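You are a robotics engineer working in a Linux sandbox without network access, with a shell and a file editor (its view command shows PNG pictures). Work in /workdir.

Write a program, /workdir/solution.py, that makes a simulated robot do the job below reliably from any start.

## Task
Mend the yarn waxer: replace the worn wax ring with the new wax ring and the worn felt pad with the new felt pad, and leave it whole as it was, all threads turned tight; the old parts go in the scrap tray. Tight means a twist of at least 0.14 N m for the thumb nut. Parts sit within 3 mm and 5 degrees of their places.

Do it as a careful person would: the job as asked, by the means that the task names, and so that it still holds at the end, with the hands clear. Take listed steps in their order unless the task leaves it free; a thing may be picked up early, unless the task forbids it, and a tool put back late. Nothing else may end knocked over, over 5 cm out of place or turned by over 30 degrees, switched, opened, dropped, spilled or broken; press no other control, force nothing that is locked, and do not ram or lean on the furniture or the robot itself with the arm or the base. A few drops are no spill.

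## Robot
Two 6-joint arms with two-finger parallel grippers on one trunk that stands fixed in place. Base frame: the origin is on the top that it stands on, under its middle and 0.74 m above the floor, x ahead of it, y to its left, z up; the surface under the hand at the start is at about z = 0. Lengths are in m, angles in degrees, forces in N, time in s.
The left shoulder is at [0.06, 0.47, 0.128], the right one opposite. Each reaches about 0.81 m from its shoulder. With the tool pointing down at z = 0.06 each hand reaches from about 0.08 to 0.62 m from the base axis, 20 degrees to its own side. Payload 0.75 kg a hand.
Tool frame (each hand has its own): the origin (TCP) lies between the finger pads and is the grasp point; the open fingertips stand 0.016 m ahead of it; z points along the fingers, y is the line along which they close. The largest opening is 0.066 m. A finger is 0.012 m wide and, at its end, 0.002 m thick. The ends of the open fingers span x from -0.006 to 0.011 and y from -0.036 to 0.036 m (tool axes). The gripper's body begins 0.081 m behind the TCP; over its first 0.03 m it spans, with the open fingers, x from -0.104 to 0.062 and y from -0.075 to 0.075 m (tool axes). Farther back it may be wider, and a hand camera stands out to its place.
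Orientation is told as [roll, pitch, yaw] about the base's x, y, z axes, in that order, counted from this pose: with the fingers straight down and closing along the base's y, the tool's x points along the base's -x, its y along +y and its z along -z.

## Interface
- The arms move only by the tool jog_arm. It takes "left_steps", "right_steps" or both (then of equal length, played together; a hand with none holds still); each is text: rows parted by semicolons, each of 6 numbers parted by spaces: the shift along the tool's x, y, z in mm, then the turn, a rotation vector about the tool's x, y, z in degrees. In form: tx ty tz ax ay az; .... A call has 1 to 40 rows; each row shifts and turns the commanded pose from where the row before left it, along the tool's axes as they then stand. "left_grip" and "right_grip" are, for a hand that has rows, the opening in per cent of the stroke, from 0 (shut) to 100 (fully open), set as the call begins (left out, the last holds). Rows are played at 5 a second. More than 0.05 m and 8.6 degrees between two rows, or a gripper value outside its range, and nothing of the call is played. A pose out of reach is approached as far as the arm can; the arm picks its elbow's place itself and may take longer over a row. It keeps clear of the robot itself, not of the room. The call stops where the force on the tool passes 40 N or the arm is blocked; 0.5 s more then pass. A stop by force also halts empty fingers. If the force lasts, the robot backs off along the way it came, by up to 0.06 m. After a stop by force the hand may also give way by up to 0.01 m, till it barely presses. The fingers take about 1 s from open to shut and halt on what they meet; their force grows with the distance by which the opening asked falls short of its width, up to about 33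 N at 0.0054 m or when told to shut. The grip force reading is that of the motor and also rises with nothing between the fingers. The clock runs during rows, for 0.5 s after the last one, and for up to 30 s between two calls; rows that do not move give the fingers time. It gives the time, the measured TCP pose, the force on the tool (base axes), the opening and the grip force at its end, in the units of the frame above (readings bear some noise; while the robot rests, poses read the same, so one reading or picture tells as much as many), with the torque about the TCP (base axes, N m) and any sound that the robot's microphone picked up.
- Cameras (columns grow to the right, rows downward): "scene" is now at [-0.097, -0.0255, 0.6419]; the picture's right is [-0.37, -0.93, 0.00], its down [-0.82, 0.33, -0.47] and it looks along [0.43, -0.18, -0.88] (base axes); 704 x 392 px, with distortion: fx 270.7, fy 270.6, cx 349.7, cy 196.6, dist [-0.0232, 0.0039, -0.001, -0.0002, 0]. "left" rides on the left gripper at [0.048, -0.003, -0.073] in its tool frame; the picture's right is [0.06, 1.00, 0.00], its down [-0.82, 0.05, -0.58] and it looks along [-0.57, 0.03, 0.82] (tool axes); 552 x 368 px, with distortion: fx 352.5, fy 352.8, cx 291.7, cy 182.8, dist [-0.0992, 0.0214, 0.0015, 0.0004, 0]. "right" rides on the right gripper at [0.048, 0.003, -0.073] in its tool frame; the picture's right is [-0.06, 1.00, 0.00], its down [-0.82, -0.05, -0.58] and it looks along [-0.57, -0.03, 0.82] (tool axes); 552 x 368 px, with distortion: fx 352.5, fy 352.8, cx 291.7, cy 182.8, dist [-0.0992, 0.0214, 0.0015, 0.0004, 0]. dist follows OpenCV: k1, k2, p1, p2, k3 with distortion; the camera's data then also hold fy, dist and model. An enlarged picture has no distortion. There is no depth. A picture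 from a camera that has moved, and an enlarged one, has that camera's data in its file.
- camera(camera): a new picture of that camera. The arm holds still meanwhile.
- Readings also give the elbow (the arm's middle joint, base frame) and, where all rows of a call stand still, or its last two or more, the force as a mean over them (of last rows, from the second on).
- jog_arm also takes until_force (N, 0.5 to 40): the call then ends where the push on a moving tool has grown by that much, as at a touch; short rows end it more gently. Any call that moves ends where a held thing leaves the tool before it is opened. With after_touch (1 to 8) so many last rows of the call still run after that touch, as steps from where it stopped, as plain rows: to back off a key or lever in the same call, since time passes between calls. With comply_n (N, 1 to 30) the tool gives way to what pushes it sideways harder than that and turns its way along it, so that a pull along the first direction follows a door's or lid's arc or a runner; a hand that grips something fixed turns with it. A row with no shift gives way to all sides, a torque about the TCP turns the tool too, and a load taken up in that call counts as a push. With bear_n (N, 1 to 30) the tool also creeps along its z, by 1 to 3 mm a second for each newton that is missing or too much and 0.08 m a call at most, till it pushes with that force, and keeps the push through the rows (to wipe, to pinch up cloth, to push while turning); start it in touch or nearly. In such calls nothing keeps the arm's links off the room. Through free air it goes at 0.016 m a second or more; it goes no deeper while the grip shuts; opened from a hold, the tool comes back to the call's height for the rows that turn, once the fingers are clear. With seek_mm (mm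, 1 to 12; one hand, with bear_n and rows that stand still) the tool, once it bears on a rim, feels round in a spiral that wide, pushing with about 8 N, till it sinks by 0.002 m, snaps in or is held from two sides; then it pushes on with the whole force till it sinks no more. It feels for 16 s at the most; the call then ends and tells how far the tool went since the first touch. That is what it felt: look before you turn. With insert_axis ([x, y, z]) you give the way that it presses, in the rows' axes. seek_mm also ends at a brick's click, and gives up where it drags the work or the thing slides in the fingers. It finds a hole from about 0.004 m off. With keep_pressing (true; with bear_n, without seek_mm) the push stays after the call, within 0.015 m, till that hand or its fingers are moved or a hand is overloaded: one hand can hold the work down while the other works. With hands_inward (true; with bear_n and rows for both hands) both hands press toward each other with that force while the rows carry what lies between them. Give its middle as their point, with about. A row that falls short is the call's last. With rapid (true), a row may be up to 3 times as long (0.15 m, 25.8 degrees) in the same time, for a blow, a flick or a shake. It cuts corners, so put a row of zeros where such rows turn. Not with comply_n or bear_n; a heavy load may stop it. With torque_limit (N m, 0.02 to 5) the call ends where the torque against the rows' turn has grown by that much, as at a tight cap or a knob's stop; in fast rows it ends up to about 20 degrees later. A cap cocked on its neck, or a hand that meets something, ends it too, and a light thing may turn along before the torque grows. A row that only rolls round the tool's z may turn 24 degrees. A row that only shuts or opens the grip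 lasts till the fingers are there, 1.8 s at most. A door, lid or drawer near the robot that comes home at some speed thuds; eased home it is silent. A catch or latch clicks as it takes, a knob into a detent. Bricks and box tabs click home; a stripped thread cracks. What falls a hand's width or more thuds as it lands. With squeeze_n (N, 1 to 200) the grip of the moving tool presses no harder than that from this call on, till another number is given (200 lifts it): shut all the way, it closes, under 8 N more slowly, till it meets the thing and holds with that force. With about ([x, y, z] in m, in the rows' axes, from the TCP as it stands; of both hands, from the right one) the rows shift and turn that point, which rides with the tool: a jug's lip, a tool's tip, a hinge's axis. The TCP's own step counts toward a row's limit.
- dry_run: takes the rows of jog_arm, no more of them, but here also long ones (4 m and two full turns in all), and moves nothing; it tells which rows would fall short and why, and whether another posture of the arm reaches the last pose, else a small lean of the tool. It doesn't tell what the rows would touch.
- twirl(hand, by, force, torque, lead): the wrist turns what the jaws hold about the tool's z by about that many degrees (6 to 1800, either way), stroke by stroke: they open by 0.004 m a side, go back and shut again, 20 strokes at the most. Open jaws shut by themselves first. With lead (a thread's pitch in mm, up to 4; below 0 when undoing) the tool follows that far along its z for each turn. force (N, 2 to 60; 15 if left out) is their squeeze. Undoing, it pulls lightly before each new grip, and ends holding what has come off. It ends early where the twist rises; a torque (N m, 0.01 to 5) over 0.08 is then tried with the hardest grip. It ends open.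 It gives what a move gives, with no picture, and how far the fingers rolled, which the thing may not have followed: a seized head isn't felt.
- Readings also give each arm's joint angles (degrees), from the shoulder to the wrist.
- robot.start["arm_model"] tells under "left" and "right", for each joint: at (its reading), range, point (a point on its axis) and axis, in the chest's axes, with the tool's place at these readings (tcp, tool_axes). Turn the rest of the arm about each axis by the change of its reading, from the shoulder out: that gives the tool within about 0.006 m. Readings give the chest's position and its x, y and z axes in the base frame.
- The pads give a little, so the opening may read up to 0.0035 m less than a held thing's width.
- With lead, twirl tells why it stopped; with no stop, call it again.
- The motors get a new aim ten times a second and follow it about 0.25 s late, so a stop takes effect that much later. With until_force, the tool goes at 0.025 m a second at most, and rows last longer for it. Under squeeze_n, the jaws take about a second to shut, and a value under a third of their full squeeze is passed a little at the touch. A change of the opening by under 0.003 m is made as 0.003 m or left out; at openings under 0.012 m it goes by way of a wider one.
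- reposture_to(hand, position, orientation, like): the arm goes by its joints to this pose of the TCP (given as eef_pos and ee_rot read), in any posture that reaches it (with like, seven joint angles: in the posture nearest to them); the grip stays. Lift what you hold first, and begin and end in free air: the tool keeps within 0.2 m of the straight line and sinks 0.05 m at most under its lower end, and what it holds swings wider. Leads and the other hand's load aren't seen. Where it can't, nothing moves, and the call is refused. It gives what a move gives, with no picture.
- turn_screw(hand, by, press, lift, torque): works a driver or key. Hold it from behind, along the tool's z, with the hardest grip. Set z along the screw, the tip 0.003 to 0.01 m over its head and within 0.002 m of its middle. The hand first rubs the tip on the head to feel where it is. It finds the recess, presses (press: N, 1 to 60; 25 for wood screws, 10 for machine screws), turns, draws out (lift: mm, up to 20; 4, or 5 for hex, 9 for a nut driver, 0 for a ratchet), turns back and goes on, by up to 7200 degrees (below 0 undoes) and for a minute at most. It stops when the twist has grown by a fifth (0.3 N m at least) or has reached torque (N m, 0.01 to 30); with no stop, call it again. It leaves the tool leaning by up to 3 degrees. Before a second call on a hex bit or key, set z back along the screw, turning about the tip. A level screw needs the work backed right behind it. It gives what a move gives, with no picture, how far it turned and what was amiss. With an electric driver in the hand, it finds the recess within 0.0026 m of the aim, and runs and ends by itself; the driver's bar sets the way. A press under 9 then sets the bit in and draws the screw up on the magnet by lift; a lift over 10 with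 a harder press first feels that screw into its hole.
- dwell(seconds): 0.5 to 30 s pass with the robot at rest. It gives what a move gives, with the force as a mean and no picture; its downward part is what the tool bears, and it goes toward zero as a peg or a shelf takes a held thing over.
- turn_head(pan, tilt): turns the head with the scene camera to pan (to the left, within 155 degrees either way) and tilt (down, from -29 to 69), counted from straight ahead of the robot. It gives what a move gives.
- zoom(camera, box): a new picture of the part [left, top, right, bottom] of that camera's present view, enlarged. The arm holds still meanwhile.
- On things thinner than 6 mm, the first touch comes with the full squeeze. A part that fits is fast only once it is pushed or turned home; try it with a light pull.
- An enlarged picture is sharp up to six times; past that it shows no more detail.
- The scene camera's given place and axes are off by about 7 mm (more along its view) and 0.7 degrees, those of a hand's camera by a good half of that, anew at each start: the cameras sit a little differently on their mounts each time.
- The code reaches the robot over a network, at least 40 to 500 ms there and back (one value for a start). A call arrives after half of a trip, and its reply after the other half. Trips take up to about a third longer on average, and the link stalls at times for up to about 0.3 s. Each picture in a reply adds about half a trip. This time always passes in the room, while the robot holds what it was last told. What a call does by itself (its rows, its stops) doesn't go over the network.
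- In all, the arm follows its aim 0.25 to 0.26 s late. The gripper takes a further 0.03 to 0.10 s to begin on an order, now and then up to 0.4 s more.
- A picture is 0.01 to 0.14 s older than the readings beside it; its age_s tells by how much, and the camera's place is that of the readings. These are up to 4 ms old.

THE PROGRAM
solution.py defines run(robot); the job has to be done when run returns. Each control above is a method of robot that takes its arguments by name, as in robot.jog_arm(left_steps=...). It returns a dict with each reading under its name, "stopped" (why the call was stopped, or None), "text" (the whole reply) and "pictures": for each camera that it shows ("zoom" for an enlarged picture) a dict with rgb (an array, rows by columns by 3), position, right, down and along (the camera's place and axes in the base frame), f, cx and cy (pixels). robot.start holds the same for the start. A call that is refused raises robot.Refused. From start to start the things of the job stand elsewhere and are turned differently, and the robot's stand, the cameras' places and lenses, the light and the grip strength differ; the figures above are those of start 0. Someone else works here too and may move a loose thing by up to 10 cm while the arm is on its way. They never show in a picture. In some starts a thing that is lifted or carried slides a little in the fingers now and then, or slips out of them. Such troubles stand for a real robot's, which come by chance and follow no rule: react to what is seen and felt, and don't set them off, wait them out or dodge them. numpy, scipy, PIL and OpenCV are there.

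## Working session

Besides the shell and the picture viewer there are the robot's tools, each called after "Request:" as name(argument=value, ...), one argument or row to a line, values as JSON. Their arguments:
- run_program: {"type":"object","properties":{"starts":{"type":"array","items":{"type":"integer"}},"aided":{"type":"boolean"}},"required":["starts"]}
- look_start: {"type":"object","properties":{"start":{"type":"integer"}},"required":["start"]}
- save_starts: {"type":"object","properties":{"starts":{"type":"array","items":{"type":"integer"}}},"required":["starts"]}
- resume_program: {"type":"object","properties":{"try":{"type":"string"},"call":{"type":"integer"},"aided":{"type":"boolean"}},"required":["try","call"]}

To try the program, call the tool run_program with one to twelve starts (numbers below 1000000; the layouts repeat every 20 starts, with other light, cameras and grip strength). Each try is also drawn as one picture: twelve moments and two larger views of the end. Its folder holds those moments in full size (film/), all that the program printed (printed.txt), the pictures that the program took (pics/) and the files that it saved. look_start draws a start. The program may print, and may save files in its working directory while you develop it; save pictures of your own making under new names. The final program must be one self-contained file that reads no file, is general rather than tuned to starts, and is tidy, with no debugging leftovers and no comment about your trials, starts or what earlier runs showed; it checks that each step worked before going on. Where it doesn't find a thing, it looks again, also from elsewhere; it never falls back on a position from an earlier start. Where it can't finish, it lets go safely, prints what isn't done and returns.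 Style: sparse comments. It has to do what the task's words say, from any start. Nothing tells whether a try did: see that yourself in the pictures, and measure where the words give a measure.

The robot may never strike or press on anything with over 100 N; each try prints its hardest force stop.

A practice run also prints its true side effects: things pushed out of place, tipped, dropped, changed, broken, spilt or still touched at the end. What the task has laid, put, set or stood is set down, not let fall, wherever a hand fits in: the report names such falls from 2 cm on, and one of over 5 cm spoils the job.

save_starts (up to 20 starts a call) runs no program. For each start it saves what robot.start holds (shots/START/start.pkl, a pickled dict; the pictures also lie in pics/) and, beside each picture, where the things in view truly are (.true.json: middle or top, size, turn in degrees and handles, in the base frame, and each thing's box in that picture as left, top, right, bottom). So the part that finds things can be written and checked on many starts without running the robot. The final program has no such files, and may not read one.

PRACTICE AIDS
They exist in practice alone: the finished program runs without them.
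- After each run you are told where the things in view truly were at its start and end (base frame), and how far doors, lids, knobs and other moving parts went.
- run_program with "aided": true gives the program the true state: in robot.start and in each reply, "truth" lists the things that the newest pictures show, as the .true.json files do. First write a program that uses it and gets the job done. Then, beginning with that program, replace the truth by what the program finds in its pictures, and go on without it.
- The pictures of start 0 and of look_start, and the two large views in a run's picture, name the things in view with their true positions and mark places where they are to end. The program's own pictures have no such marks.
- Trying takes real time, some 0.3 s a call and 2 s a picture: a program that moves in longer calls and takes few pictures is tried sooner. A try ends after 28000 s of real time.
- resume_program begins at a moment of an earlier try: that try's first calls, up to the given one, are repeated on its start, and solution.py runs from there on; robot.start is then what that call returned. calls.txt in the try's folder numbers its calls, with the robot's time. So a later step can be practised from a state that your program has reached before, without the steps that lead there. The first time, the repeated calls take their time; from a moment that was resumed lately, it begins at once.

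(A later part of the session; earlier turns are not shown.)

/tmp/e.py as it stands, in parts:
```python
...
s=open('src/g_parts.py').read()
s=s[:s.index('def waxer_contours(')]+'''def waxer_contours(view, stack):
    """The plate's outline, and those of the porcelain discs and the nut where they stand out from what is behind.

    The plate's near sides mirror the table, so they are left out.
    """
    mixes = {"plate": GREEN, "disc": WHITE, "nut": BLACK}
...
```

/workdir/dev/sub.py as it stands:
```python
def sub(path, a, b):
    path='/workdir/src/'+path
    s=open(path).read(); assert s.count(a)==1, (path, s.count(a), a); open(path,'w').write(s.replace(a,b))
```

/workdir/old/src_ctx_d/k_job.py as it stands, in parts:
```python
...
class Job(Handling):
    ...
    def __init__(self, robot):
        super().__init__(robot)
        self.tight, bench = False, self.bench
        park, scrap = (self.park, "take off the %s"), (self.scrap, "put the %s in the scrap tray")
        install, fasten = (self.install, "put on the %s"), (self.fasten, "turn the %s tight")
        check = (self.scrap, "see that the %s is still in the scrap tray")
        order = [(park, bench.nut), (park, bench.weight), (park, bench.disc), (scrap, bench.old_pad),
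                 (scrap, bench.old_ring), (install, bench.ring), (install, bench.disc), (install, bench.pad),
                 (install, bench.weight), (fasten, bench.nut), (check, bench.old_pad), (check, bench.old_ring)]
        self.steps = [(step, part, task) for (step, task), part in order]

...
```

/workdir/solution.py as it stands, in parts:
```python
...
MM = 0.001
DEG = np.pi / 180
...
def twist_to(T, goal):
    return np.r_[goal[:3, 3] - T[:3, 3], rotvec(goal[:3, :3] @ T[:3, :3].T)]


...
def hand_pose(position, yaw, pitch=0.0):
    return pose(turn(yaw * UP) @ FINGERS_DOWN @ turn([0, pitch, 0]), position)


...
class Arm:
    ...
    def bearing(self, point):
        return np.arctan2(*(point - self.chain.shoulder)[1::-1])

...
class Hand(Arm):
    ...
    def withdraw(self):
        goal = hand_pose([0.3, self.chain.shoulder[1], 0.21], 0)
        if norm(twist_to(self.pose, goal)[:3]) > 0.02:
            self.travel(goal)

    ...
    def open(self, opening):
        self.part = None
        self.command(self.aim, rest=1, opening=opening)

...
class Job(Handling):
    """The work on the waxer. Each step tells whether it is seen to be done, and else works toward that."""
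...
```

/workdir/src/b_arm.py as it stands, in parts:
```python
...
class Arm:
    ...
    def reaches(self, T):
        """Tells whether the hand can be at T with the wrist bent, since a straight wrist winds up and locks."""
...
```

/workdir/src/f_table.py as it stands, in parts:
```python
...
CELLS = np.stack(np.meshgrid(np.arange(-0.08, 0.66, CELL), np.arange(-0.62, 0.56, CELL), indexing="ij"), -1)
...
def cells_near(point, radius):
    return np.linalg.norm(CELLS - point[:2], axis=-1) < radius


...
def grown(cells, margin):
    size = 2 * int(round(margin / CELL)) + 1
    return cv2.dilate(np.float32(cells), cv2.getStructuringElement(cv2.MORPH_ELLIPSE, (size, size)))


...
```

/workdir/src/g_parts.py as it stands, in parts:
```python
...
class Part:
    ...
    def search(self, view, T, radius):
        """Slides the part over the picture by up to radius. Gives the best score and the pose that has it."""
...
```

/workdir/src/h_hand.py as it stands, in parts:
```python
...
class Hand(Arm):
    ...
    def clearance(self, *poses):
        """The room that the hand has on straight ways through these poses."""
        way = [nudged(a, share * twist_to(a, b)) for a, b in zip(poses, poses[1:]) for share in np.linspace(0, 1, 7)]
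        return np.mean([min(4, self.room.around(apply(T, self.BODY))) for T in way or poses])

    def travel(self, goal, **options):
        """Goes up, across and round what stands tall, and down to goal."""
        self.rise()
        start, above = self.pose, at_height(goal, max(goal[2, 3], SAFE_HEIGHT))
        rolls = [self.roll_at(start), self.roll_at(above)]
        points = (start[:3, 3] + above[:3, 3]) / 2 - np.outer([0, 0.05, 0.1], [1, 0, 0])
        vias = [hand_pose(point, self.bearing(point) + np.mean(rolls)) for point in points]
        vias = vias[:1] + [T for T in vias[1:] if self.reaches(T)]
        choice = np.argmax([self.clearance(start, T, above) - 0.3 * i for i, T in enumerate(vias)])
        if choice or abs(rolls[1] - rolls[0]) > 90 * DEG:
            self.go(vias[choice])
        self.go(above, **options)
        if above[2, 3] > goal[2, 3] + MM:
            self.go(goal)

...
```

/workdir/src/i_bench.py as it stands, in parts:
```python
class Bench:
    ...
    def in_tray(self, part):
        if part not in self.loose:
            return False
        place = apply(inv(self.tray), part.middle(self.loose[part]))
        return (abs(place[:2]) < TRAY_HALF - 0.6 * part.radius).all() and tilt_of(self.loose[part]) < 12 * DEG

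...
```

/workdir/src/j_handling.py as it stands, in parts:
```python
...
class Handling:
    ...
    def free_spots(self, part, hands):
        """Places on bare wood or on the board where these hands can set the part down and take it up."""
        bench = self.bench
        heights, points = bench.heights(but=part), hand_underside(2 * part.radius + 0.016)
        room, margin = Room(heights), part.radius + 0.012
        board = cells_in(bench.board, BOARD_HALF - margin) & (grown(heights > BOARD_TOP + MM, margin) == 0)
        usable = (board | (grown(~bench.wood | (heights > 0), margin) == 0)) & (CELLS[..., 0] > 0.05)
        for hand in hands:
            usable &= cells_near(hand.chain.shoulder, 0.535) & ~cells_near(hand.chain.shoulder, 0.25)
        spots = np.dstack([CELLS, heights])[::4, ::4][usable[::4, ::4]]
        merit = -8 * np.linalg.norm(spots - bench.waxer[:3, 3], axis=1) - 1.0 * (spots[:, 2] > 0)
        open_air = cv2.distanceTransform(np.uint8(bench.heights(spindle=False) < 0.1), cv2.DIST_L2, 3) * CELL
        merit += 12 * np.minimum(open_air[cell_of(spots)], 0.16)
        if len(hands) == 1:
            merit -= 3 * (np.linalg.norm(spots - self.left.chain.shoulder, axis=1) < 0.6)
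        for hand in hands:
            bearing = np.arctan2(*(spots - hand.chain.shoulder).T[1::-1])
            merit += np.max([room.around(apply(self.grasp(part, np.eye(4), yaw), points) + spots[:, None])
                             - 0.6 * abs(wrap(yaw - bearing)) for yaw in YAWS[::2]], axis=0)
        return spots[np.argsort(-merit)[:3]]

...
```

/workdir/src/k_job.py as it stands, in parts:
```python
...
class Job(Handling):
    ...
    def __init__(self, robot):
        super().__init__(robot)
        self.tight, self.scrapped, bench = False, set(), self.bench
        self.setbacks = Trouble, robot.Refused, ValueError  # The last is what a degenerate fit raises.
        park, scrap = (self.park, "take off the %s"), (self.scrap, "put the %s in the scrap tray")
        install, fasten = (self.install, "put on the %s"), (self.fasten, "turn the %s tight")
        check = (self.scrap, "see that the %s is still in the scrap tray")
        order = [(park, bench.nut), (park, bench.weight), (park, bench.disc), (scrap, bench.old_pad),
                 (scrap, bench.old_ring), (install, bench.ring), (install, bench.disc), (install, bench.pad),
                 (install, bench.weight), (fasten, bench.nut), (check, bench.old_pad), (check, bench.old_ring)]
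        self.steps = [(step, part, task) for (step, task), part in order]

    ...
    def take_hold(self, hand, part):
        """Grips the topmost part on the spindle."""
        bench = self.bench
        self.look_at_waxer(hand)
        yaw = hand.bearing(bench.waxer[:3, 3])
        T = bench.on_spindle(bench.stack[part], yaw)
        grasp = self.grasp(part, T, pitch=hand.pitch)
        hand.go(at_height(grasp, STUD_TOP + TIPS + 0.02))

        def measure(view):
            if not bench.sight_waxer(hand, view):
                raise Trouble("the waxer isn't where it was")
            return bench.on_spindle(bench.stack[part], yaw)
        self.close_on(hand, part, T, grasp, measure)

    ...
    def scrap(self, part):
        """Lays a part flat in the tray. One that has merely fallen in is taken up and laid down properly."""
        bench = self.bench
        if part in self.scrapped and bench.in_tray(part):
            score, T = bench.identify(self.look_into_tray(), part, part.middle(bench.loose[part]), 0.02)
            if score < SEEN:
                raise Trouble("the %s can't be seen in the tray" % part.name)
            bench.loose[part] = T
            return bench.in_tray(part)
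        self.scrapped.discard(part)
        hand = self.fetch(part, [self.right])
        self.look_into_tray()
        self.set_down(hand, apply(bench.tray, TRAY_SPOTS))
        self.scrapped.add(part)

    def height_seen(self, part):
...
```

```bash
cd /workdir && cat build.sh && cat dev/tail.py | head -80 && ls dev
```

```text
#!/bin/bash
cd /workdir
python3 - "$@" <<'P'
import glob,sys
s="\n\n".join(open(f).read().strip("\n")+"\n" for f in sorted(glob.glob("src/*.py")))
if "final" not in sys.argv:
    for f in sys.argv[1:]: s+="\n\n"+open(f).read()
    s+=open("dev/tail.py").read()
open("solution.py","w").write(s);compile(s,"s","exec");print(len(s.splitlines()),"lines")
P


# ---- development logging, not part of the solution ----
import pickle as _pickle, traceback as _tb, time as _time, sys as _sys
np.set_printoptions(precision=1, suppress=True, linewidth=200)
_LOG, _CMDS = [], []
_OUT = open("log.txt", "w")
def _say(*a): print(*a, file=_OUT, flush=True)
class _Spy:
    def __init__(s, robot): s.r, s.start, s.Refused, s.n, s.truth = robot, robot.start, robot.Refused, 0, {}; s.keep(robot.start); s.last = robot.start
    def keep(s, reply):
        for t in reply.get("truth") or []:
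            if "centre" in t: s.truth[t["name"] + (" L" if t["name"] == "porcelain disc" and abs(t["centre"][2] - .039) < .002 else "")] = t
    def __getattr__(s, name):
        def call(**k):
            s.n += 1
            if s.n > _MAXN: raise RuntimeError("too many calls")
            reply = getattr(s.r, name)(**k); s.keep(reply); s.last = reply
            if name == "jog_arm":
                side = "right" if "right_steps" in k else "left"
                rows = np.array([r.split() for r in k[side + "_steps"].split(";")], float)
                _say("   #%d %s" % (s.n, side[0]), rows.sum(0), {a: round(b, 2) for a, b in k.items() if "steps" not in a} or "", "p", np.array(reply[side + "_eef_pos"]) * 1e3,
                     "F", np.array(reply[side + "_ft_force"]), "tz %.2f w %.1f/%.1f" % (reply[side + "_wrist_torque"][2], reply[side + "_gripper_width"] * 1e3, reply[side + "_gripper_force"]),
                     ("STOP " + reply["stopped"].split("):")[-1].split(";")[0][:60]) if reply["stopped"] else "", "".join(" SOUND " + l for l in reply["text"].split("\n") if "sound" in l.lower() or "heard" in l.lower()))
            if "out of reach" in reply["text"]: _say("SHORT", s.n, [l for l in reply["text"].split("\n") if "out of reach" in l][0][-110:])
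            if name in ("camera", "zoom"): s.pic = list(reply["pictures"].values())[0]; s.picn = s.n; _say("   #%d" % s.n, name, k)
            return reply
        return call
_MAXN = globals().get("_MAXN", 1300)
def _wrap(cls, name, after=None):
    f = getattr(cls, name)
    def g(self, *a, **k):
        if not after: _say(name, *[getattr(x, "name", getattr(x, "side", "")) for x in a], *["%s %.2f" % i for i in k.items() if isinstance(i[1], float)], "(after #%d)" % _SPY.n)
        r = f(self, *a, **k)
        if after: after(self, r, *a, **k)
        return r
    setattr(cls, name, g)
_vinit = View.__init__
def _vinit2(self, picture):
    _vinit(self, picture); self.pic, self.n, self.truth = picture, _SPY.n, dict(_SPY.truth)
View.__init__ = _vinit2
def _entry(view, **k):
    _LOG.append(dict(n=view.n, pic=view.pic, pose=view.pose, screens=list(view.screens), truth=view.truth, **k))
def _true(view, part):
    t = view.truth.get({"new wax ring": "wax ring", "new felt pad": "felt pad"}.get(part.name, part.name))
    return np.array(t["centre"]) if t else np.full(3, np.nan)
def _find(self, r, view, poses, radius, *dev):
    how = _sys._getframe(2).f_code.co_name
    _say("  find[%d]" % view.n, how, self.name, len(poses), "score %.2f" % r[0], "at", r[1][:3, 3] * 1e3, "moved", (r[1] - poses[0])[:3, 3] * 1e3, "tilt %.0f" % np.degrees(tilt_of(r[1])), "-true", (self.middle(r[1]) - _true(view, self)) * 1e3)
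    _entry(view, kind="part", how=how, name=self.name, T=poses[0], poses=poses, radius=radius, dev=dev, fit=r[1], score=r[0], hands={h.side: (h.pose, h.width, getattr(h.part, "name", None)) for h in _JOB.hands})
def _sight(self, r, view, camera):
    t = view.truth.get("yarn waxer")
    _say("  waxer[%d]" % view.n, r, "share %.2f" % Fit(view, self.waxer, variances([.3 * MM] * 3, [.1 * DEG] * 3), waxer_contours(view, self.stack), (2, 2)).share if r else "", *((self.waxer[:3, 3] * 1e3, "tilt %.2f" % np.degrees(tilt_of(self.waxer)), "-true", (self.waxer[:2, 3] - t["centre"][:2]) * 1e3 if t else "") if r else ()))
    _entry(view, kind="waxer", ok=r, T=self.waxer if r else self.calibration.waxer, stack={p.name: h for p, h in self.stack.items()})
def _survey(self, r):
    _say("  survey", r, *((self.tray[:2, 3] * 1e3, self.board[:2, 3] * 1e3) if self.tray is not None else ()))
    _entry(self.overview, kind="survey", ok=r, T=self.waxer, tray=self.tray, board=self.board, wood=self.wood, tall=self.tall)
def _tray(self, r, view):
    t = view.truth.get("scrap tray")
    _say("  tray[%d]" % view.n, r, self.tray[:2, 3] * 1e3, "-true", (self.tray[:2, 3] - t["centre"][:2]) * 1e3 if t else "")
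    _entry(view, kind="tray", ok=r, T=self.tray, waxer=self.waxer)
def _move(self, r, goal, **k):
    _say("        miss", twist_to(goal, self.pose)[:3] * 1e3, "lag", np.degrees(self.lag)[:5].round(2).tolist(), "s", self.strain[:5])
_cmd = Arm.command
def _cmd2(self, aim, **k):
    q0, a0 = self.q, self.chain.solve(self.aim, self.q); r = _cmd(self, aim, **k)
    _CMDS.append((_SPY.n, self.side, q0, a0, self.chain.solve(aim, self.q), self.q, k, r, self.force, getattr(getattr(self, "part", None), "name", None)))
    return r
Arm.command = _cmd2
_wrap(Arm, "move", _move); _wrap(Part, "find", _find); _wrap(Bench, "sight", _sight); _wrap(Bench, "survey", _survey); _wrap(Bench, "sight_tray", _tray)
for _c in (Handling, Job):
    for _n in [n for n, f in vars(_c).items() if callable(f) and n[0] != "_" and n not in ("grasp", "best_pose", "over_spindle", "plan_grasp", "holder", "make_way_for", "held_height", "manage", "free_spots", "stroke_middle")]: _wrap(_c, _n)
_init = Job.__init__
def _init2(self, robot):
    global _JOB
    _JOB = self; _init(self, robot)
Job.__init__ = _init2
_tinit = Trouble.__init__
def _tinit2(self, *a):
    _tinit(self, *a); _say("TROUBLE", *a, "(after #%d)" % _SPY.n)
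arm1.py
bench.py
brief.sh
common.py
crop.py
drop.py
drop2.py
drop3.py
e1.py
e10.py
e2.py
e3.py
e4.py
e5.py
e6.py
e7.py
e8.py
e9.py
err.pkl
f1.py
f2.py
feltfit.py
fing.py
first.py
geo.py
holds.py
leans.py
lib0.py
lifts.py
load.py
mont.py
moved.py
noise.py
nutc.py
nutfit.py
nutv.py
reach.py
s1.py
s2.py
show.sh
stretch.py
sub.py
t1.py
t2.py
t3.py
t4.py
t5.py
t6.py
t_open.py
t_servo.py
tail.py
tight.py
trayfit.py
trayfit2.py
v1.py
v2.py
v3.py
v4.py
v5.py
v6.py
vis0.py
wfit.py
x_bear.py
x_creep.py
x_mid.py
x_screw.py
x_seek.py
x_t.py
```

```bash
cd /workdir && cat > dev/x_body.py <<'P'
def run(robot):
    import re
    job = Job(robot); hand = job.right
    hand.withdraw()
    def rows_for(poses):
        T, rows = hand.read, []
        for P in poses:
            tw = twist_to(T, P)
            rows.append(np.r_[tw[:3] @ T[:3, :3] / MM, tw[3:] @ T[:3, :3] / DEG]); T = P
        return "; ".join(" ".join("%.3f" % v for v in r) for r in rows)
    out = open("body.txt", "w")
    for z in (0.155, 0.02):
        for x in (-0.06, 0.0, 0.05, 0.1, 0.15):
            line = []
            for roll in (-135, -90, -45, 0, 45, 90, 135):
                ys = np.arange(-0.24, 0.07, 0.01)
                p0 = np.array([0.22, -0.3, 0.155])
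                poses = [hand_pose(p0, hand.bearing(p0) + roll * DEG / 2), hand_pose(p0, hand.bearing(p0) + roll * DEG)]
                for y in ys:
                    p = np.array([x, y, z]); poses.append(hand_pose(p, hand.bearing(p) + roll * DEG))
                try:
                    r = robot.dry_run(right_steps=rows_for(poses))
                    t = r["text"]
                except robot.Refused as e:
                    t = "REFUSED " + str(e)
                print(z, x, roll, t.replace("\n", " | ")[:600], file=out, flush=True)
P
./build.sh final dev/x_body.py; cat solution.py dev/x_body.py > /tmp/s.py; cp /tmp/s.py solution.py; tail -5 solution.py
```

```text
1725 lines
                    r = robot.dry_run(right_steps=rows_for(poses))
                    t = r["text"]
                except robot.Refused as e:
                    t = "REFUSED " + str(e)
                print(z, x, roll, t.replace("\n", " | ")[:600], file=out, flush=True)
```

Request:
run_program(
  starts=[103],
  aided=true,
)

```text
start 103: the program ran to its end; ended at 22 s after 71 calls; force stops 0; side effects: none; picture: runs/055_start103/film.png
truly, at the start (base frame, m): yarn waxer middle [0.219, -0.12, 0.054], turned -106.0 degrees; porcelain disc middle [0.219, -0.12, 0.039], turned -106.0 degrees; wax ring middle [0.17, 0.129, 0.02], turned 136.0 degrees; porcelain disc middle [0.219, -0.12, 0.064], turned -106.0 degrees; felt pad middle [0.262, 0.141, 0.017], turned 138.0 degrees; brass weight middle [0.219, -0.12, 0.086], turned -106.0 degrees; thumb nut middle [0.219, -0.12, 0.105], turned -106.0 degrees; worn felt pad middle [0.219, -0.12, 0.073], turned -106.0 degrees; scrap tray top [0.218, -0.345, 0.004], turned -83.0 degrees; leaflet middle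 [0.431, -0.123, 0.133], turned -90.0 degrees; scrap tray middle [0.218, -0.345, 0.011], turned -83.0 degrees; waxer parts board middle [0.198, 0.15, 0.006], turned -89.0 degrees
truly, at the end (base frame, m): yarn waxer middle [0.219, -0.12, 0.054], turned -106.0 degrees; porcelain disc middle [0.219, -0.12, 0.039], turned -106.0 degrees; wax ring middle [0.17, 0.129, 0.02], turned 136.0 degrees; porcelain disc middle [0.219, -0.12, 0.064], turned -106.0 degrees; felt pad middle [0.262, 0.141, 0.017], turned 138.0 degrees; brass weight middle [0.219, -0.12, 0.086], turned -106.0 degrees; thumb nut middle [0.219, -0.12, 0.105], turned -106.0 degrees; worn felt pad middle [0.219, -0.12, 0.073], turned -106.0 degrees; scrap tray top [0.218, -0.345, 0.004], turned -83.0 degrees; scrap tray middle [0.218, -0.345, 0.011], turned -83.0 degrees; leaflet middle [0.431, -0.123, 0.133], turned -90.0 degrees; waxer parts board middle [0.198, 0.15, 0.006], turned -89.0 degrees
```

```bash
cd /workdir && cut -c1-330 runs/055_start103/body.txt | head -80
```

```text
0.155 -0.06 -135 right hand would fall short: row 19, 20, 21, 22, 23, 24, 25, 26, 27, 28, 29, 30, 31, 32, 33 (row 19: the arm would meet the robot's body; short by 0.011 m and 0.0 degrees; no clear posture reaches the last pose from here)
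0.155 -0.06 -90 right hand would fall short: row 18, 19, 20, 21, 22, 23, 24, 25, 26, 27, 28, 29, 30, 31, 32, 33 (row 18: the arm would meet the robot's body; short by 0.004 m and 0.0 degrees; no clear posture reaches the last pose from here)
0.155 -0.06 -45 right hand would fall short: row 17, 18, 19, 20, 21, 22, 23, 24, 25, 26, 27, 28, 29, 30, 31, 32, 33 (row 17: the arm would meet the robot's body; short by 0.012 m and 1.0 degrees; no clear posture reaches the last pose from here)
0.155 -0.06 0 right hand would fall short: row 16, 17, 18, 19, 20, 21, 22, 23, 24, 25, 26, 27, 28, 29, 30, 31, 32, 33 (row 16: the arm would meet the robot's body; short by 0.011 m and 1.0 degrees; no clear posture reaches the last pose from here)
0.155 -0.06 45 right hand would fall short: row 18, 19, 20, 21, 22, 23, 24, 25, 26, 27, 28, 29, 30, 31, 32, 33 (row 18: the arm would meet the robot's body; short by 0.005 m and 0.0 degrees; no clear posture reaches the last pose from here)
0.155 -0.06 90 right hand would fall short: row 19, 20, 21, 22, 23, 24, 25, 26, 27, 28, 29, 30, 31, 32, 33 (row 19: the arm would meet the robot's body; short by 0.008 m and 0.0 degrees; no clear posture reaches the last pose from here)
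0.155 -0.06 135 right hand would fall short: row 21, 22, 23, 24, 25, 26, 27, 28, 29, 30, 31, 32, 33 (row 21: the arm would meet the robot's body; short by 0.012 m and 0.0 degrees; no clear posture reaches the last pose from here)
0.155 0.0 -135 right hand would fall short: row 21, 22, 23, 24, 25, 26, 27, 28, 29, 30, 31, 32, 33 (row 21: the arm would meet the robot's body; short by 0.004 m and 0.0 degrees; no clear posture reaches the last pose from here)
0.155 0.0 -90 right hand would fall short: row 20, 21, 22, 23, 24, 25, 26, 27, 28, 29, 30, 31, 32, 33 (row 20: the arm would meet the robot's body; short by 0.012 m and 0.0 degrees; no clear posture reaches the last pose from here)
0.155 0.0 -45 right hand would fall short: row 20, 21, 22, 23, 24, 25, 26, 27, 28, 29, 30, 31, 32, 33 (row 20: the arm would meet the robot's body; short by 0.011 m and 0.0 degrees; no clear posture reaches the last pose from here; it does with the tool turned by [19.0, 23.0, 0.0] degrees about the base axes)
0.155 0.0 0 right hand would fall short: row 16, 17, 18, 19, 20, 21, 22, 23, 24, 25, 26, 27, 28, 29, 30, 31, 32, 33 (row 16: the arm would meet the robot's body; short by 0.005 m and 0.0 degrees; another posture of the arm reaches the last pose)
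0.155 0.0 45 right hand would fall short: row 18, 19, 20, 21, 22, 23, 24, 25, 26, 27, 28, 29, 30, 31, 32, 33 (row 18: the arm would meet the robot's body; short by 0.005 m and 0.0 degrees; no clear posture reaches the last pose from here)
0.155 0.0 90 right hand would fall short: row 19, 20, 21, 22, 23, 24, 25, 26, 27, 28, 29, 30, 31, 32, 33 (row 19: the arm would meet the robot's body; short by 0.004 m and 0.0 degrees; no clear posture reaches the last pose from here)
0.155 0.0 135 right hand would fall short: row 20, 21, 22, 23, 24, 25, 26, 27, 28, 29, 30, 31, 32, 33 (row 20: the arm would meet the robot's body; short by 0.007 m and 0.0 degrees; no clear posture reaches the last pose from here; it does with the tool turned by [19.0, 23.0, 0.0] degrees about the base axes)
0.155 0.05 -135 every row is in reach
0.155 0.05 -90 every row is in reach
0.155 0.05 -45 every row is in reach
0.155 0.05 0 right hand would fall short: row 25, 26, 27, 28, 29, 30, 31, 32, 33 (row 25: the arm would meet the robot's body; short by 0.004 m and 0.0 degrees; another posture of the arm reaches the last pose)
0.155 0.05 45 right hand would fall short: row 20, 21, 22, 23, 24, 25, 26, 27, 28, 29, 30, 31, 32, 33 (row 20: the arm would meet the robot's body; short by 0.011 m and 0.0 degrees; another posture of the arm reaches the last pose)
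0.155 0.05 90 right hand would fall short: row 24, 25, 26, 27, 28, 29, 30, 31, 32, 33 (row 24: the arm would meet the robot's body; short by 0.01 m and 0.0 degrees; another posture of the arm reaches the last pose)
0.155 0.05 135 right hand would fall short: row 32, 33 (row 32: the arm would meet the robot's body; short by 0.007 m and 0.0 degrees; no clear posture reaches the last pose from here; it does with the tool turned by [10.0, 11.0, 0.0] degrees about the base axes)
0.155 0.1 -135 every row is in reach
0.155 0.1 -90 every row is in reach
0.155 0.1 -45 every row is in reach
0.155 0.1 0 every row is in reach
0.155 0.1 45 every row is in reach
0.155 0.1 90 every row is in reach
0.155 0.1 135 every row is in reach
0.155 0.15 -135 every row is in reach
0.155 0.15 -90 every row is in reach
0.155 0.15 -45 every row is in reach
0.155 0.15 0 every row is in reach
0.155 0.15 45 every row is in reach
0.155 0.15 90 every row is in reach
0.155 0.15 135 every row is in reach
0.02 -0.06 -135 right hand would fall short: row 19, 20, 21, 22, 23, 24, 25, 26, 27, 28, 29, 30, 31, 32, 33 (row 19: the arm would meet the robot's body; short by 0.011 m and 0.0 degrees; no clear posture reaches the last pose from here)
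0.02 -0.06 -90 right hand would fall short: row 22, 23, 24, 25, 26, 27, 28, 29, 30, 31, 32, 33 (row 22: the arm would meet the robot's body; short by 0.007 m and 0.0 degrees; no clear posture reaches the last pose from here)
0.02 -0.06 -45 right hand would fall short: row 15, 16, 17, 18, 19, 20, 21, 22, 23, 24, 25, 26, 27, 28, 29, 30, 31, 32, 33 (row 15: the arm would meet the robot's body; short by 0.007 m and 0.0 degrees; no clear posture reaches the last pose from here)
0.02 -0.06 0 right hand would fall short: row 19, 20, 21, 22, 23, 24, 25, 26, 27, 28, 29, 30, 31, 32, 33 (row 19: the arm would meet the robot's body; short by 0.005 m and 0.0 degrees; no clear posture reaches the last pose from here; it does with the tool turned by [3.0, -15.0, 0.0] degrees about the base axes)
0.02 -0.06 45 right hand would fall short: row 19, 20, 21, 22, 23, 24, 25, 26, 27, 28, 29, 30, 31, 32, 33 (row 19: the arm would meet the robot's body; short by 0.011 m and 0.0 degrees; no clear posture reaches the last pose from here; it does with the tool turned by [3.0, -15.0, 0.0] degrees about the base axes)
0.02 -0.06 90 right hand would fall short: row 22, 23, 24, 25, 26, 27, 28, 29, 30, 31, 32, 33 (row 22: the arm would meet the robot's body; short by 0.004 m and 0.0 degrees; no clear posture reaches the last pose from here)
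0.02 -0.06 135 right hand would fall short: row 21, 22, 23, 24, 25, 26, 27, 28, 29, 30, 31, 32, 33 (row 21: the arm would meet the robot's body; short by 0.008 m and 0.0 degrees; no clear posture reaches the last pose from here)
0.02 0.0 -135 right hand would fall short: row 17, 18, 19, 20, 21, 22, 23, 24, 25, 26, 27, 28, 29, 30, 31, 32, 33 (row 17: the arm would meet the robot's body; short by 0.004 m and 0.0 degrees; no clear posture reaches the last pose from here)
0.02 0.0 -90 right hand would fall short: row 17, 18, 19, 20, 21, 22, 23, 24, 25, 26, 27, 28, 29, 30, 31, 32, 33 (row 17: the arm would meet the robot's body; short by 0.009 m and 0.0 degrees; no clear posture reaches the last pose from here)
0.02 0.0 -45 right hand would fall short: row 19, 20, 21, 22, 23, 24, 25, 26, 27, 28, 29, 30, 31, 32, 33 (row 19: the arm would meet the robot's body; short by 0.011 m and 0.0 degrees; no clear posture reaches the last pose from here)
0.02 0.0 0 right hand would fall short: row 14, 15, 16, 17, 18, 19, 20, 21, 22, 23, 24, 25, 26, 27, 28, 29, 30, 31, 32, 33 (row 14: the arm would meet the robot's body; short by 0.004 m and 0.0 degrees; no clear posture reaches the last pose from here)
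0.02 0.0 45 right hand would fall short: row 17, 18, 19, 20, 21, 22, 23, 24, 25, 26, 27, 28, 29, 30, 31, 32, 33 (row 17: the arm would meet the robot's body; short by 0.004 m and 0.0 degrees; no clear posture reaches the last pose from here)
0.02 0.0 90 right hand would fall short: row 17, 18, 19, 20, 21, 22, 23, 24, 25, 26, 27, 28, 29, 30, 31, 32, 33 (row 17: the arm would meet the robot's body; short by 0.008 m and 0.0 degrees; no clear posture reaches the last pose from here)
0.02 0.0 135 right hand would fall short: row 19, 20, 21, 22, 23, 24, 25, 26, 27, 28, 29, 30, 31, 32, 33 (row 19: the arm would meet the robot's body; short by 0.01 m and 0.0 degrees; no clear posture reaches the last pose from here)
0.02 0.05 -135 right hand would fall short: row 21, 22, 23, 24, 25, 26, 27, 28, 29, 30, 31, 32, 33 (row 21: the arm would meet the robot's body; short by 0.01 m and 0.0 degrees; no clear posture reaches the last pose from here)
0.02 0.05 -90 right hand would fall short: row 18, 19, 20, 21, 22, 23, 24, 25, 26, 27, 28, 29, 30, 31, 32, 33 (row 18: the arm would meet the robot's body; short by 0.005 m and 0.0 degrees; no clear posture reaches the last pose from here)
0.02 0.05 -45 right hand would fall short: row 18, 19, 20, 21, 22, 23, 24, 25, 26, 27, 28, 29, 30, 31, 32, 33 (row 18: the arm would meet the robot's body; short by 0.007 m and 0.0 degrees; no clear posture reaches the last pose from here; it does with the tool turned by [0.0, 15.0, 0.0] degrees about the base axes)
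0.02 0.05 0 right hand would fall short: row 21, 22, 23, 24, 25, 26, 27, 28, 29, 30, 31, 32, 33 (row 21: the arm would meet the robot's body; short by 0.011 m and 0.0 degrees; no clear posture reaches the last pose from here)
0.02 0.05 45 right hand would fall short: row 17, 18, 19, 20, 21, 22, 23, 24, 25, 26, 27, 28, 29, 30, 31, 32, 33 (row 17: the arm would meet the robot's body; short by 0.011 m and 0.0 degrees; no clear posture reaches the last pose from here)
0.02 0.05 90 right hand would fall short: row 18, 19, 20, 21, 22, 23, 24, 25, 26, 27, 28, 29, 30, 31, 32, 33 (row 18: the arm would meet the robot's body; short by 0.005 m and 0.0 degrees; no clear posture reaches the last pose from here)
0.02 0.05 135 right hand would fall short: row 18, 19, 20, 21, 22, 23, 24, 25, 26, 27, 28, 29, 30, 31, 32, 33 (row 18: the arm would meet the robot's body; short by 0.006 m and 0.0 degrees; no clear posture reaches the last pose from here; it does with the tool turned by [21.0, 22.0, 1.0] degrees about the base axes)
0.02 0.1 -135 right hand would fall short: row 28, 29, 30, 31, 32, 33 (row 28: the arm would meet the robot's body; short by 0.006 m and 0.0 degrees; another posture of the arm reaches the last pose)
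0.02 0.1 -90 every row is in reach
0.02 0.1 -45 every row is in reach
0.02 0.1 0 right hand would fall short: row 24, 25, 26, 27, 28, 29, 30, 31, 32, 33 (row 24: the arm would meet the robot's body; short by 0.01 m and 0.0 degrees; another posture of the arm reaches the last pose)
0.02 0.1 45 right hand would fall short: row 28, 29, 30, 31, 32, 33 (row 28: the arm would meet the robot's body; short by 0.008 m and 0.0 degrees; another posture of the arm reaches the last pose)
0.02 0.1 90 right hand would fall short: row 23, 24, 25, 26, 27, 28, 29, 30, 31, 32, 33 (row 23: the arm would meet the robot's body; short by 0.01 m and 0.0 degrees; another posture of the arm reaches the last pose)
0.02 0.1 135 right hand would fall short: row 32, 33 (row 32: the arm would meet the robot's body; short by 0.01 m and 0.0 degrees; no clear posture reaches the last pose from here; it does with the tool turned by [11.0, 10.0, 0.0] degrees about the base axes)
0.02 0.15 -135 every row is in reach
0.02 0.15 -90 every row is in reach
0.02 0.15 -45 every row is in reach
0.02 0.15 0 every row is in reach
0.02 0.15 45 every row is in reach
0.02 0.15 90 every row is in reach
0.02 0.15 135 every row is in reach
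```

```bash
cd /workdir && cat > dev/spots.py <<'P'
import sys,glob,re,numpy as np
rows=[]
for pat in sys.argv[1:]:
  for d in sorted(glob.glob(f"runs/{pat}_start*")):
    try: L=open(d+"/log.txt").read().split("\n")
    except: continue
    n=int(d.split("start")[1]); out=[]; cur=None; minr=9; minx=9
    for l in L:
        if l.startswith("park"): cur=l.split("(")[0][5:10]
        elif l.startswith(("scrap","install","fasten")): cur=None
        m=re.search(r"#\d+ [rl] .* p \[([^\]]*)\]",l)
        if m:
            p=np.array(m.group(1).split(),float); minr=min(minr,np.hypot(*p[:2])/1e3); minx=min(minx,p[0]/1e3)
            if cur and "grip" in l and p[2]<45 and "squeeze" not in l: out.append("%s(%.0f,%.0f)"%(cur,p[0],p[1]))
    rows.append((n%20,d,"minr %.3f minx %.3f"%(minr,minx)," ".join(out)))
for r in sorted(rows): print(*r)
P
python3 dev/spots.py 043 044 045 046 047 | cut -c1-170
```

```text
0 runs/043_start20 minr 0.113 minx 0.094 thumb(207,-217) brass(118,-156) porce(128,-218)
0 runs/045_start40 minr 0.123 minx 0.113 thumb(202,-221) brass(118,-153) porce(126,-216)
0 runs/047_start60 minr 0.123 minx 0.112 thumb(204,-222) brass(116,-156) porce(363,-46)
1 runs/043_start21 minr 0.139 minx 0.117 thumb(246,-175) brass(277,-130) porce(300,-78)
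1 runs/045_start41 minr 0.137 minx 0.116 thumb(267,-143) brass(249,-189) porce(301,-66)
1 runs/047_start61 minr 0.136 minx 0.113 thumb(263,-146) brass(248,-193) porce(298,-73)
2 runs/043_start22 minr 0.183 minx 0.173 thumb(180,-113) brass(200,-208) porce(174,-159)
2 runs/045_start42 minr 0.188 minx 0.140 thumb(187,-116) brass(198,-208) porce(146,-162)
3 runs/043_start23 minr 0.131 minx 0.079 thumb(90,-160) brass(80,-209) porce(309,-478)
3 runs/045_start43 minr 0.134 minx 0.044 thumb(100,-163) brass(91,-216) porce(48,-132)
4 runs/043_start24 minr 0.151 minx 0.111 thumb(201,-197) brass(112,-145) porce(123,-208)
4 runs/045_start44 minr 0.121 minx 0.065 thumb(201,-202) brass(110,-150) porce(141,-219)
5 runs/043_start25 minr 0.235 minx 0.213 thumb(222,-149) brass(384,-46) porce(375,-126)
5 runs/045_start45 minr 0.234 minx 0.208 thumb(210,-141) brass(383,-46) porce(384,-128)
6 runs/044_start26 minr 0.136 minx 0.092 thumb(253,-90) brass(96,-179) porce(255,-156)
6 runs/046_start46 minr 0.136 minx 0.088 thumb(251,-91) brass(236,-154) porce(95,-178)
7 runs/044_start27 minr 0.139 minx 0.037 thumb(240,-271) brass(40,-150) porce(360,-467)
7 runs/045_start27 minr 0.136 minx 0.038 thumb(236,-270) brass(42,-153) porce(360,-463)
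7 runs/046_start47 minr 0.138 minx 0.036 thumb(236,-271) brass(41,-212) porce(39,-150)
8 runs/043_start8 minr 0.126 minx 0.107 thumb(360,-75) brass(193,-189) porce(110,-141)
8 runs/044_start28 minr 0.124 minx 0.108 thumb(350,-85) brass(194,-193) porce(108,-141)
8 runs/047_start48 minr 0.129 minx 0.109 thumb(352,-86) brass(194,-193) porce(112,-142)
9 runs/044_start29 minr 0.209 minx 0.150 thumb(199,-102) brass(216,-146) porce(156,-179)
9 runs/045_start49 minr 0.212 minx 0.138 thumb(197,-105) brass(216,-159) porce(148,-181)
10 runs/044_start30 minr 0.170 minx 0.069 thumb(339,-56) brass(72,-172) porce(201,-234)
10 runs/047_start50 minr 0.171 minx 0.067 thumb(340,-54) brass(71,-172) porce(141,-203)
11 runs/044_start31 minr 0.204 minx 0.175 thumb(199,-107) brass(212,-222) porce(210,-153)
11 runs/047_start51 minr 0.182 minx 0.180 thumb(198,-107) brass(210,-226) porce(209,-162)
12 runs/044_start32 minr 0.134 minx 0.123 thumb(350,-86) brass(332,-136) porce(196,-163)
12 runs/047_start52 minr 0.130 minx 0.127 thumb(362,-78) brass(337,-124) porce(184,-164)
13 runs/044_start33 minr 0.216 minx 0.167 thumb(264,-143) brass(205,-99) porce(214,-172)
13 runs/045_start33 minr 0.217 minx 0.167 thumb(262,-146) brass(205,-111) porce(204,-173)
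13 runs/045_start53 minr 0.195 minx 0.165 thumb(263,-144) brass(205,-107) porce(206,-171)
13 runs/046_start113 minr 0.218 minx 0.167 thumb(261,-145) brass(194,-109) porce(202,-175)
13 runs/046_start133 minr 0.216 minx 0.167 porce(256,-129)
13 runs/046_start33 minr 0.209 minx 0.166 thumb(262,-144) brass(195,-109) porce(200,-174)
13 runs/046_start73 minr 0.217 minx 0.167 thumb(264,-142) brass(202,-110) porce(204,-181)
13 runs/046_start93 minr 0.220 minx 0.169 thumb(262,-145) brass(205,-111) porce(206,-171)
13 runs/047_start153 minr 0.212 minx 0.168 thumb(264,-144) brass(205,-106) porce(215,-171)
14 runs/044_start34 minr 0.155 minx 0.047 thumb(48,-181) brass(230,-247) porce(95,-205)
14 runs/047_start54 minr 0.112 minx 0.034 thumb(48,-186) brass(280,-229) porce(98,-219)
15 runs/044_start35 minr 0.150 minx 0.052 thumb(56,-168) brass(271,-261) porce(308,-182)
15 runs/046_start55 minr 0.132 minx 0.053 thumb(58,-170) brass(272,-265) porce(310,-186)
16 runs/044_start36 minr 0.150 minx -0.006 thumb(261,-104) brass(53,-228) porce(289,-160)
16 runs/047_start56 minr 0.149 minx 0.054 thumb(259,-106) brass(54,-229) porce(288,-160)
17 runs/044_start37 minr 0.171 minx 0.151 thumb(287,-108) brass(267,-150) porce(235,-198)
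17 runs/047_start57 minr 0.158 minx 0.147 thumb(301,-87) brass(268,-147) porce(219,-214)
18 runs/045_start38 minr 0.175 minx 0.152 thumb(222,-205) brass(179,-105) porce(159,-166)
18 runs/047_start58 minr 0.176 minx 0.141 thumb(219,-206) brass(185,-106) porce(148,-158)
19 runs/043_start19 minr 0.104 minx 0.097 thumb(284,-121) brass(318,-74) porce(267,-167)
19 runs/045_start39 minr 0.100 minx 0.092 thumb(283,-122) brass(330,-64) porce(148,-188)
19 runs/047_start59 minr 0.104 minx 0.096 thumb(304,-92) brass(276,-146) porce(137,-188)
```

```bash
cd /workdir && cp -r src old/src_ctx_e && python3 - <<'P'
exec(open('/workdir/dev/sub.py').read())
sub('h_hand.py', """        vias = vias[:1] + [T for T in vias[1:] if self.reaches(T)]
        choice = np.argmax([self.clearance(start, T, above) - 0.3 * i for i, T in enumerate(vias)])
        if choice or abs(rolls[1] - rolls[0]) > 90 * DEG:
""", """        vias = vias[:1] + [T for T in vias[1:] if self.reaches(T) and T[0, 3] > 0.05]
        choice = np.argmax([self.clearance(start, T, above) - 0.3 * i for i, T in enumerate(vias)])
        spin = self.bearing(above[:3, 3]) + rolls[1] - self.bearing(start[:3, 3]) - rolls[0]
        if choice or abs(spin) > 90 * DEG:
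""")
sub('j_handling.py', """        usable = (board | (grown(~bench.wood | (heights > 0), margin) == 0)) & (CELLS[..., 0] > 0.05)
""", """        usable = board | (grown(~bench.wood | (heights > 0), margin) == 0)
        usable &= (CELLS[..., 0] > 0.05) & ~cells_near(np.zeros(2), 0.15)
""")
sub('k_job.py', "self.tight, self.scrapped, bench = False, set(), self.bench", "self.tight, bench = False, self.bench")
sub('k_job.py', '''        """Lays a part flat in the tray. One that has merely fallen in is taken up and laid down properly."""
        bench = self.bench
        if part in self.scrapped and bench.in_tray(part):
''', '''        bench = self.bench
        if bench.in_tray(part):
''')
sub('k_job.py', """        self.scrapped.discard(part)
""", "")
sub('k_job.py', """        self.scrapped.add(part)
""", "")
P
diff old/src_ctx_d/k_job.py src/k_job.py; cat src/d_vision.py src/e_calib.py
```

```text
14a15
>         self.setbacks = Trouble, robot.Refused, ValueError  # The last is what a degenerate fit raises.
175,179c176,179
<         for lift, force in ((5 * MM, 20), (0, 30)):
<             hand.step(shifted(start, lift * UP), step=0.003, until_force=force)
<             if hand.pose[2, 3] - start[2, 3] > 2.5 * MM:
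<                 return True
<         return False
---
>         hand.step(shifted(start, 5 * MM * UP), step=0.003, until_force=20)
>         if hand.pose[2, 3] - start[2, 3] <= 2.5 * MM:
>             hand.relax()
>         return hand.pose[2, 3] - start[2, 3] > 2.5 * MM
322c322
<             except (Trouble, self.bench.robot.Refused) as trouble:
---
>             except self.setbacks as trouble:
335c335
<             except Trouble:
---
>             except self.setbacks:
354c354
<                 except (Trouble, self.bench.robot.Refused) as trouble:
---
>                 except self.setbacks as trouble:
362c362
<     except (Trouble, robot.Refused) as trouble:
---
>     except job.setbacks as trouble:
WOOD = np.float32([0.3, 0.47, 4.8])

# Mixes of red, green and blue in which edges are sought. A single mix has to fall outward across the edge.
ANY_COLOUR = np.float32([[1, 0, 0.2], [-1, 1, 0.2], [0, -1, 0.2]]) / 12
GREEN = np.float32([[-1], [1], [0]]) / 12
WHITE = np.float32([[0], [0], [1]]) / 20
BLACK = np.float32([[-1], [-1], [-1]]) / 45


class View:
    """A picture with its lens, the camera's pose and the outlines of what is known to stand in front."""

    def __init__(self, picture):
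        self.rgb = cv2.GaussianBlur(picture["rgb"].astype(np.float32), (0, 0), 0.7) + 5
        self.size = np.array(self.rgb.shape[1::-1])
        self.focal = np.array([picture["f"], picture.get("fy", picture["f"])])
        self.centre = np.array([picture["cx"], picture["cy"]])
        self.lens = np.array(picture.get("dist", np.zeros(5)), float)
        axes = Rotation.from_matrix(np.transpose([picture["right"], picture["down"], picture["along"]]))
        self.pose = pose(axes.as_matrix(), picture["position"])
        self.screens = []

    @cached_property
    def tint(self):
        """Log red/green, log green/blue and log green, each counted from the table's wood."""
        tint = np.log(self.rgb) @ np.float32([[1, 0, 0], [-1, 1, 1], [0, -1, 0]])
        wood = tint[(abs(tint - WOOD) < [0.16, 0.2, 0.8]).all(-1)]
        return tint - (np.median(wood, 0) if len(wood) > 3000 else WOOD)

    @cached_property
    def clear(self):
        """Which pixels no screen hides."""
        mask = np.ones(self.rgb.shape[:2], np.float32)
        for corners in self.screens:
            cv2.fillConvexPoly(mask, np.int32(corners * self.focal + self.centre), 0)
        return cv2.erode(mask, np.ones((7, 7)), borderValue=0)

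    @cached_property
    def edges(self):
        """The colour gradient's structure tensor, scaled so that any clear edge counts as one."""
        smooth = cv2.GaussianBlur(self.rgb @ ANY_COLOUR, (0, 0), 1.2)
        dx, dy = (cv2.Sobel(smooth, -1, *order) / 8 for order in ((1, 0), (0, 1)))
        tensor = np.dstack([(dx * dx).sum(2), (dx * dy).sum(2), (dy * dy).sum(2)])
        faint = 0.25 * dimming(cv2.GaussianBlur(self.rgb.mean(2), (0, 0), 2))
        return tensor * (self.clear / (tensor[..., 0] + tensor[..., 2] + faint ** 2))[..., None]

    def depth(self, point):
        return max(0.03, (point - self.pose[:3, 3]) @ self.pose[:3, 2])

    def flat(self, points):
        local = (points - self.pose[:3, 3]) @ self.pose[:3, :3]
        return np.clip(local[..., :2] / np.maximum(local[..., 2:], 0.005), -50, 50)

    def pixels(self, points):
        x, y = np.moveaxis(np.clip(self.flat(points), -1.6, 1.6), -1, 0)
        k1, k2, p1, p2, k3 = self.lens
        r = x * x + y * y
        bent = [x * k + 2 * p1 * x * y + p2 * (r + 2 * x * x), y * k + p1 * (r + 2 * y * y) + 2 * p2 * x * y]
        return np.stack(bent, -1) * self.focal + self.centre

    def outline(self, solid):
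        """The corners of a convex solid's silhouette, in order."""
        return solid[cv2.convexHull(np.float32(1000 * self.flat(solid)), returnPoints=False).ravel()]

    def screen(self, solid):
        self.screens.append(self.flat(self.outline(solid)))

    def covered(self, points, corners, margin):
        sides = np.roll(corners, -1, 0) - corners
        inward = sides[:, ::-1] * [-1, 1] / (np.linalg.norm(sides, axis=1, keepdims=True) + 1e-12)
        return (self.flat(points) @ inward.T - (corners * inward).sum(1) > -margin / self.focal[0]).all(-1)

    def shows(self, points, margin=3):
        uv = self.pixels(points)
        shown = ((uv > margin) & (uv < self.size - 1 - margin)).all(-1)
        for screen in self.screens:
            shown &= ~self.covered(points, screen, margin)
        return shown

    def along(self, outline, count):
        """Points spread evenly over an outline as it is seen, and its direction at them."""
        sides = np.roll(outline, -1, 0) - outline
        lengths = np.linalg.norm(self.flat(outline + sides) - self.flat(outline), axis=1)
        ends = np.cumsum(lengths)
        way = (np.arange(count) + 0.5) / count * ends[-1]
        i = np.searchsorted(ends, way)
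        return outline[i] + sides[i] * (1 - (ends[i] - way) / lengths[i])[:, None], sides[i]

    def within(self, outline, count, other):
        """The same for what lies well within another outline."""
        points, directions = self.along(outline, count)
        inside = self.covered(points, self.flat(other), -np.ptp(self.pixels(other), axis=0).max() / 25)
        return points[inside], directions[inside]

    def without(self, outline, count, other):
        points, directions = self.along(outline, count)
        outside = ~self.covered(points, self.flat(other), 0)
        return points[outside], directions[outside]

    def across(self, points, directions):
        """The pixels of points on an outline, and the outward normals there."""
        uv = self.pixels(points)
        step = self.pixels(points + 1e-5 * directions / np.linalg.norm(directions, axis=-1, keepdims=True)) - uv
        return uv, step[..., ::-1] * [1, -1] / (np.linalg.norm(step, axis=-1, keepdims=True) + 1e-12)


def dimming(level):
    """How much weaker than usual the edges are at this grey level."""
    return np.clip(level / 120, 0.35, 1)


def sample(image, uv):
    uv = np.float32(uv)
    return cv2.remap(image, uv[..., 0], uv[..., 1], cv2.INTER_LINEAR, borderMode=cv2.BORDER_REPLICATE)


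def find_edges(rgb, mix, uv, normals, reach):
    """Where, along each normal, the mix changes most steeply. The last pixels are settled in linear light."""
    way = np.arange(-reach - 1.5, reach + 1.51, 0.5)
    profile = sample(rgb, uv[:, None] + way[:, None] * normals[:, None])
    level = profile.mean((1, 2), keepdims=True)
    if reach <= 3:
        profile = level * (profile / level) ** 2.2 / 2.2
    slope, way = (profile[:, :-4] - profile[:, 4:]) @ mix, way[2:-2]
    slope = np.linalg.norm(slope, axis=2) if mix is ANY_COLOUR else np.maximum(slope[..., 0], 0)
    peaks = slope[:, 1:-1] * (slope[:, 1:-1] >= np.maximum(slope[:, :-2], slope[:, 2:]))
    rows, best = np.arange(len(uv)), np.argmax(peaks * np.exp(-0.5 * (way[1:-1] / reach) ** 2), 1)
    a, b, c = (slope[rows, best + k] for k in range(3))
    offset = way[best + 1] + 0.25 * np.clip((a - c) / np.minimum(a - 2 * b + c, -1e-6), -1, 1)
    return uv + offset[:, None] * normals, peaks[rows, best] / dimming(level.ravel())


class Fit:
    """Moves a thing from pose T, within the covariance spread, till its contours lie on the picture's edges.

    contours(T, reach) lists (mix, points, directions) for the stretches that should show. Of each stretch,
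    shown counts the points in view and matches those that lie on an edge.
    """
    CONTRAST = 0.5

    def __init__(self, view, T, spread, contours, reaches, twist=np.zeros(6)):
        self.twist, self.spread, self.pose = twist.copy(), spread, T
        self.share, self.shown, self.matches = 0.0, np.zeros(1), np.zeros(1)
        prior = np.linalg.inv(spread)
        for reach in reaches:
            now = nudged(T, self.twist)
            stretch, local, normals, edges, strength = self.measure(view, now, contours(now, reach), reach)
            if len(local) < 8:
                return
            scale, usable = max(0.5, reach / 4), strength > self.CONTRAST
            for _ in range(3):
                points = apply(nudged(T, self.twist), local)
                misses = ((view.pixels(points) - edges) * normals).sum(1)
                slopes = np.transpose([((view.pixels(points + 1e-6 * axis) - edges) * normals).sum(1) - misses
                                       for axis in np.eye(3)]) / 1e-6
                J = np.c_[slopes, np.cross(points - T[:3, 3] - self.twist[:3], slopes)]
                weights = usable / (scale ** 2 + misses ** 2) / 4
                information = J.T * weights @ J + prior
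                self.twist -= np.linalg.solve(information, J.T @ (weights * misses) + prior @ self.twist)
        self.pose, self.spread = nudged(T, self.twist), np.linalg.inv(information)
        self.shown, self.matches = np.bincount(stretch), np.bincount(stretch, usable & (abs(misses) < 2.4 * scale))
        self.share = self.matches.sum() / len(misses)

    @staticmethod
    def measure(view, T, contours, reach):
        found = [(np.zeros(0, int), np.zeros((0, 3)), np.zeros((0, 2)), np.zeros((0, 2)), np.zeros(0))]
        for i, (mix, points, directions) in enumerate(contours):
            shown = view.shows(points, min(reach, 4) + 2)
            if shown.any():
                uv, normals = view.across(points[shown], directions[shown])
                edges, strength = find_edges(view.rgb, mix, uv, normals, reach)
                found.append((np.full(len(uv), i), apply(inv(T), points[shown]), normals, edges, strength))
        return [np.concatenate(column) for column in zip(*found)]


def variances(*deviations):
    return np.diag(np.hstack(deviations) ** 2)


def find_mount(view, hand, opening):
    """The camera's true pose in the tool frame, from where the fingers show in its picture."""
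    lines = []
    for side, finger in zip((1, -1), fingers(opening)):
        for a, b, count, inset in ((0, 1, 14, 0.08), (2, 3, 8, 0.2), (3, 4, 14, 0.08)):
            share = np.linspace(inset, 1 - inset, count)[:, None]
            points = apply(inv(view.pose) @ hand, finger[a] + share * (finger[b] - finger[a]))
            lines.append((points, side * np.gradient(points, axis=0)))

    def contours(T, reach):
        return [(BLACK, apply(T, points), -directions @ T[:3, :3].T) for points, directions in lines]

    spread = variances([3 * MM] * 3, [0.3 * DEG] * 3)
    spread[:3, :3] += np.outer(view.pose[:3, 2], view.pose[:3, 2]) * (7 * MM) ** 2
    fit = Fit(view, view.pose, spread, contours, (30, 25, 15, 8, 5, 3, 2))
    return inv(hand) @ view.pose @ inv(fit.pose) @ view.pose, fit.share
class Calibration:
    """A Kalman filter over the errors of both arms and of the head camera, with the waxer as its landmark."""
    ARM = np.r_[np.array([0.6, 0.8, 0.5, 2.5, 1.5, 1.7]) * DEG, [0.4 * MM] * 3, [0.3 * DEG] * 3]
    DOUBT = variances(0.25 * ARM, 0.25 * ARM, np.zeros(6), 15 * MM, 15 * MM, 5 * DEG)
    SLACK = variances([0.4 * MM] * 3, [0.1 * DEG] * 3)

    def __init__(self):
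        self.state = np.zeros(33)
        self.errors = {"right": self.state[:12], "left": self.state[12:24], "scene": self.state[24:30]}
        self.spread = variances(self.ARM, self.ARM, [8 * MM] * 3, [0.7 * DEG] * 3, np.zeros(3))

    @property
    def waxer(self):
        return upright([*self.state[30:32], 0], self.state[32])

    def place_waxer(self, T):
        self.state[30:] = *T[:2, 3], np.arctan2(T[1, 0], T[0, 0])
        self.spread[30:], self.spread[:, 30:] = 0, 0
        self.loosen_waxer(20 * MM, 4 * DEG)

    def loosen_waxer(self, shift, angle):
        self.spread[30:, 30:] += variances(shift, shift, angle)

    def expect(self, view, camera):
        """How the waxer's seen pose goes with the state, and the covariance with which it is expected."""
        view.pose, T, H = camera(), self.waxer, np.zeros((6, 33))
        for i in range(33):
            self.state[i] += 1e-5
            H[:, i] = twist_to(T, view.pose @ inv(camera()) @ self.waxer) / 1e-5
            self.state[i] -= 1e-5
        return H, H @ self.spread @ H.T + self.SLACK

    def sight(self, view, camera, stack):
        """Learns from a view of the waxer and gives its pose there. camera() is the pose under the present errors."""
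        contours, kept = waxer_contours(view, stack), self.spread
        for doubt, enough in ((0, 0.87), (1, 0.72)):
            self.spread = kept + doubt * self.DOUBT
            H, expected = self.expect(view, camera)
            fit = Fit(view, self.waxer, expected, contours, (8, 6, 4, 3, 2))
            if fit.share < 0.93:
                rough = rough_twist(view, self.waxer, expected, stack)
                other = Fit(view, self.waxer, expected, contours, (6, 6, 4, 3, 2), rough)
                fit = max(fit, other, key=lambda fit: fit.share)
            if fit.share > enough and fit.matches.sum() > 24 and fit.matches[1:].sum() >= fit.shown[1:].sum() / 2:
                break
        else:
            self.spread = kept
            return None
        for again in (False, True):
            if again:
                H, expected = self.expect(view, camera)
                fit = Fit(view, self.waxer, expected, contours, (3, 2), twist_to(self.waxer, seen))
            gain = self.spread @ H.T @ np.linalg.inv(expected)
            self.state += gain @ fit.twist
            seen = camera() @ inv(view.pose) @ fit.pose
        self.spread = self.spread - gain @ (expected - fit.spread) @ gain.T
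        view.pose = camera()
        return seen
```

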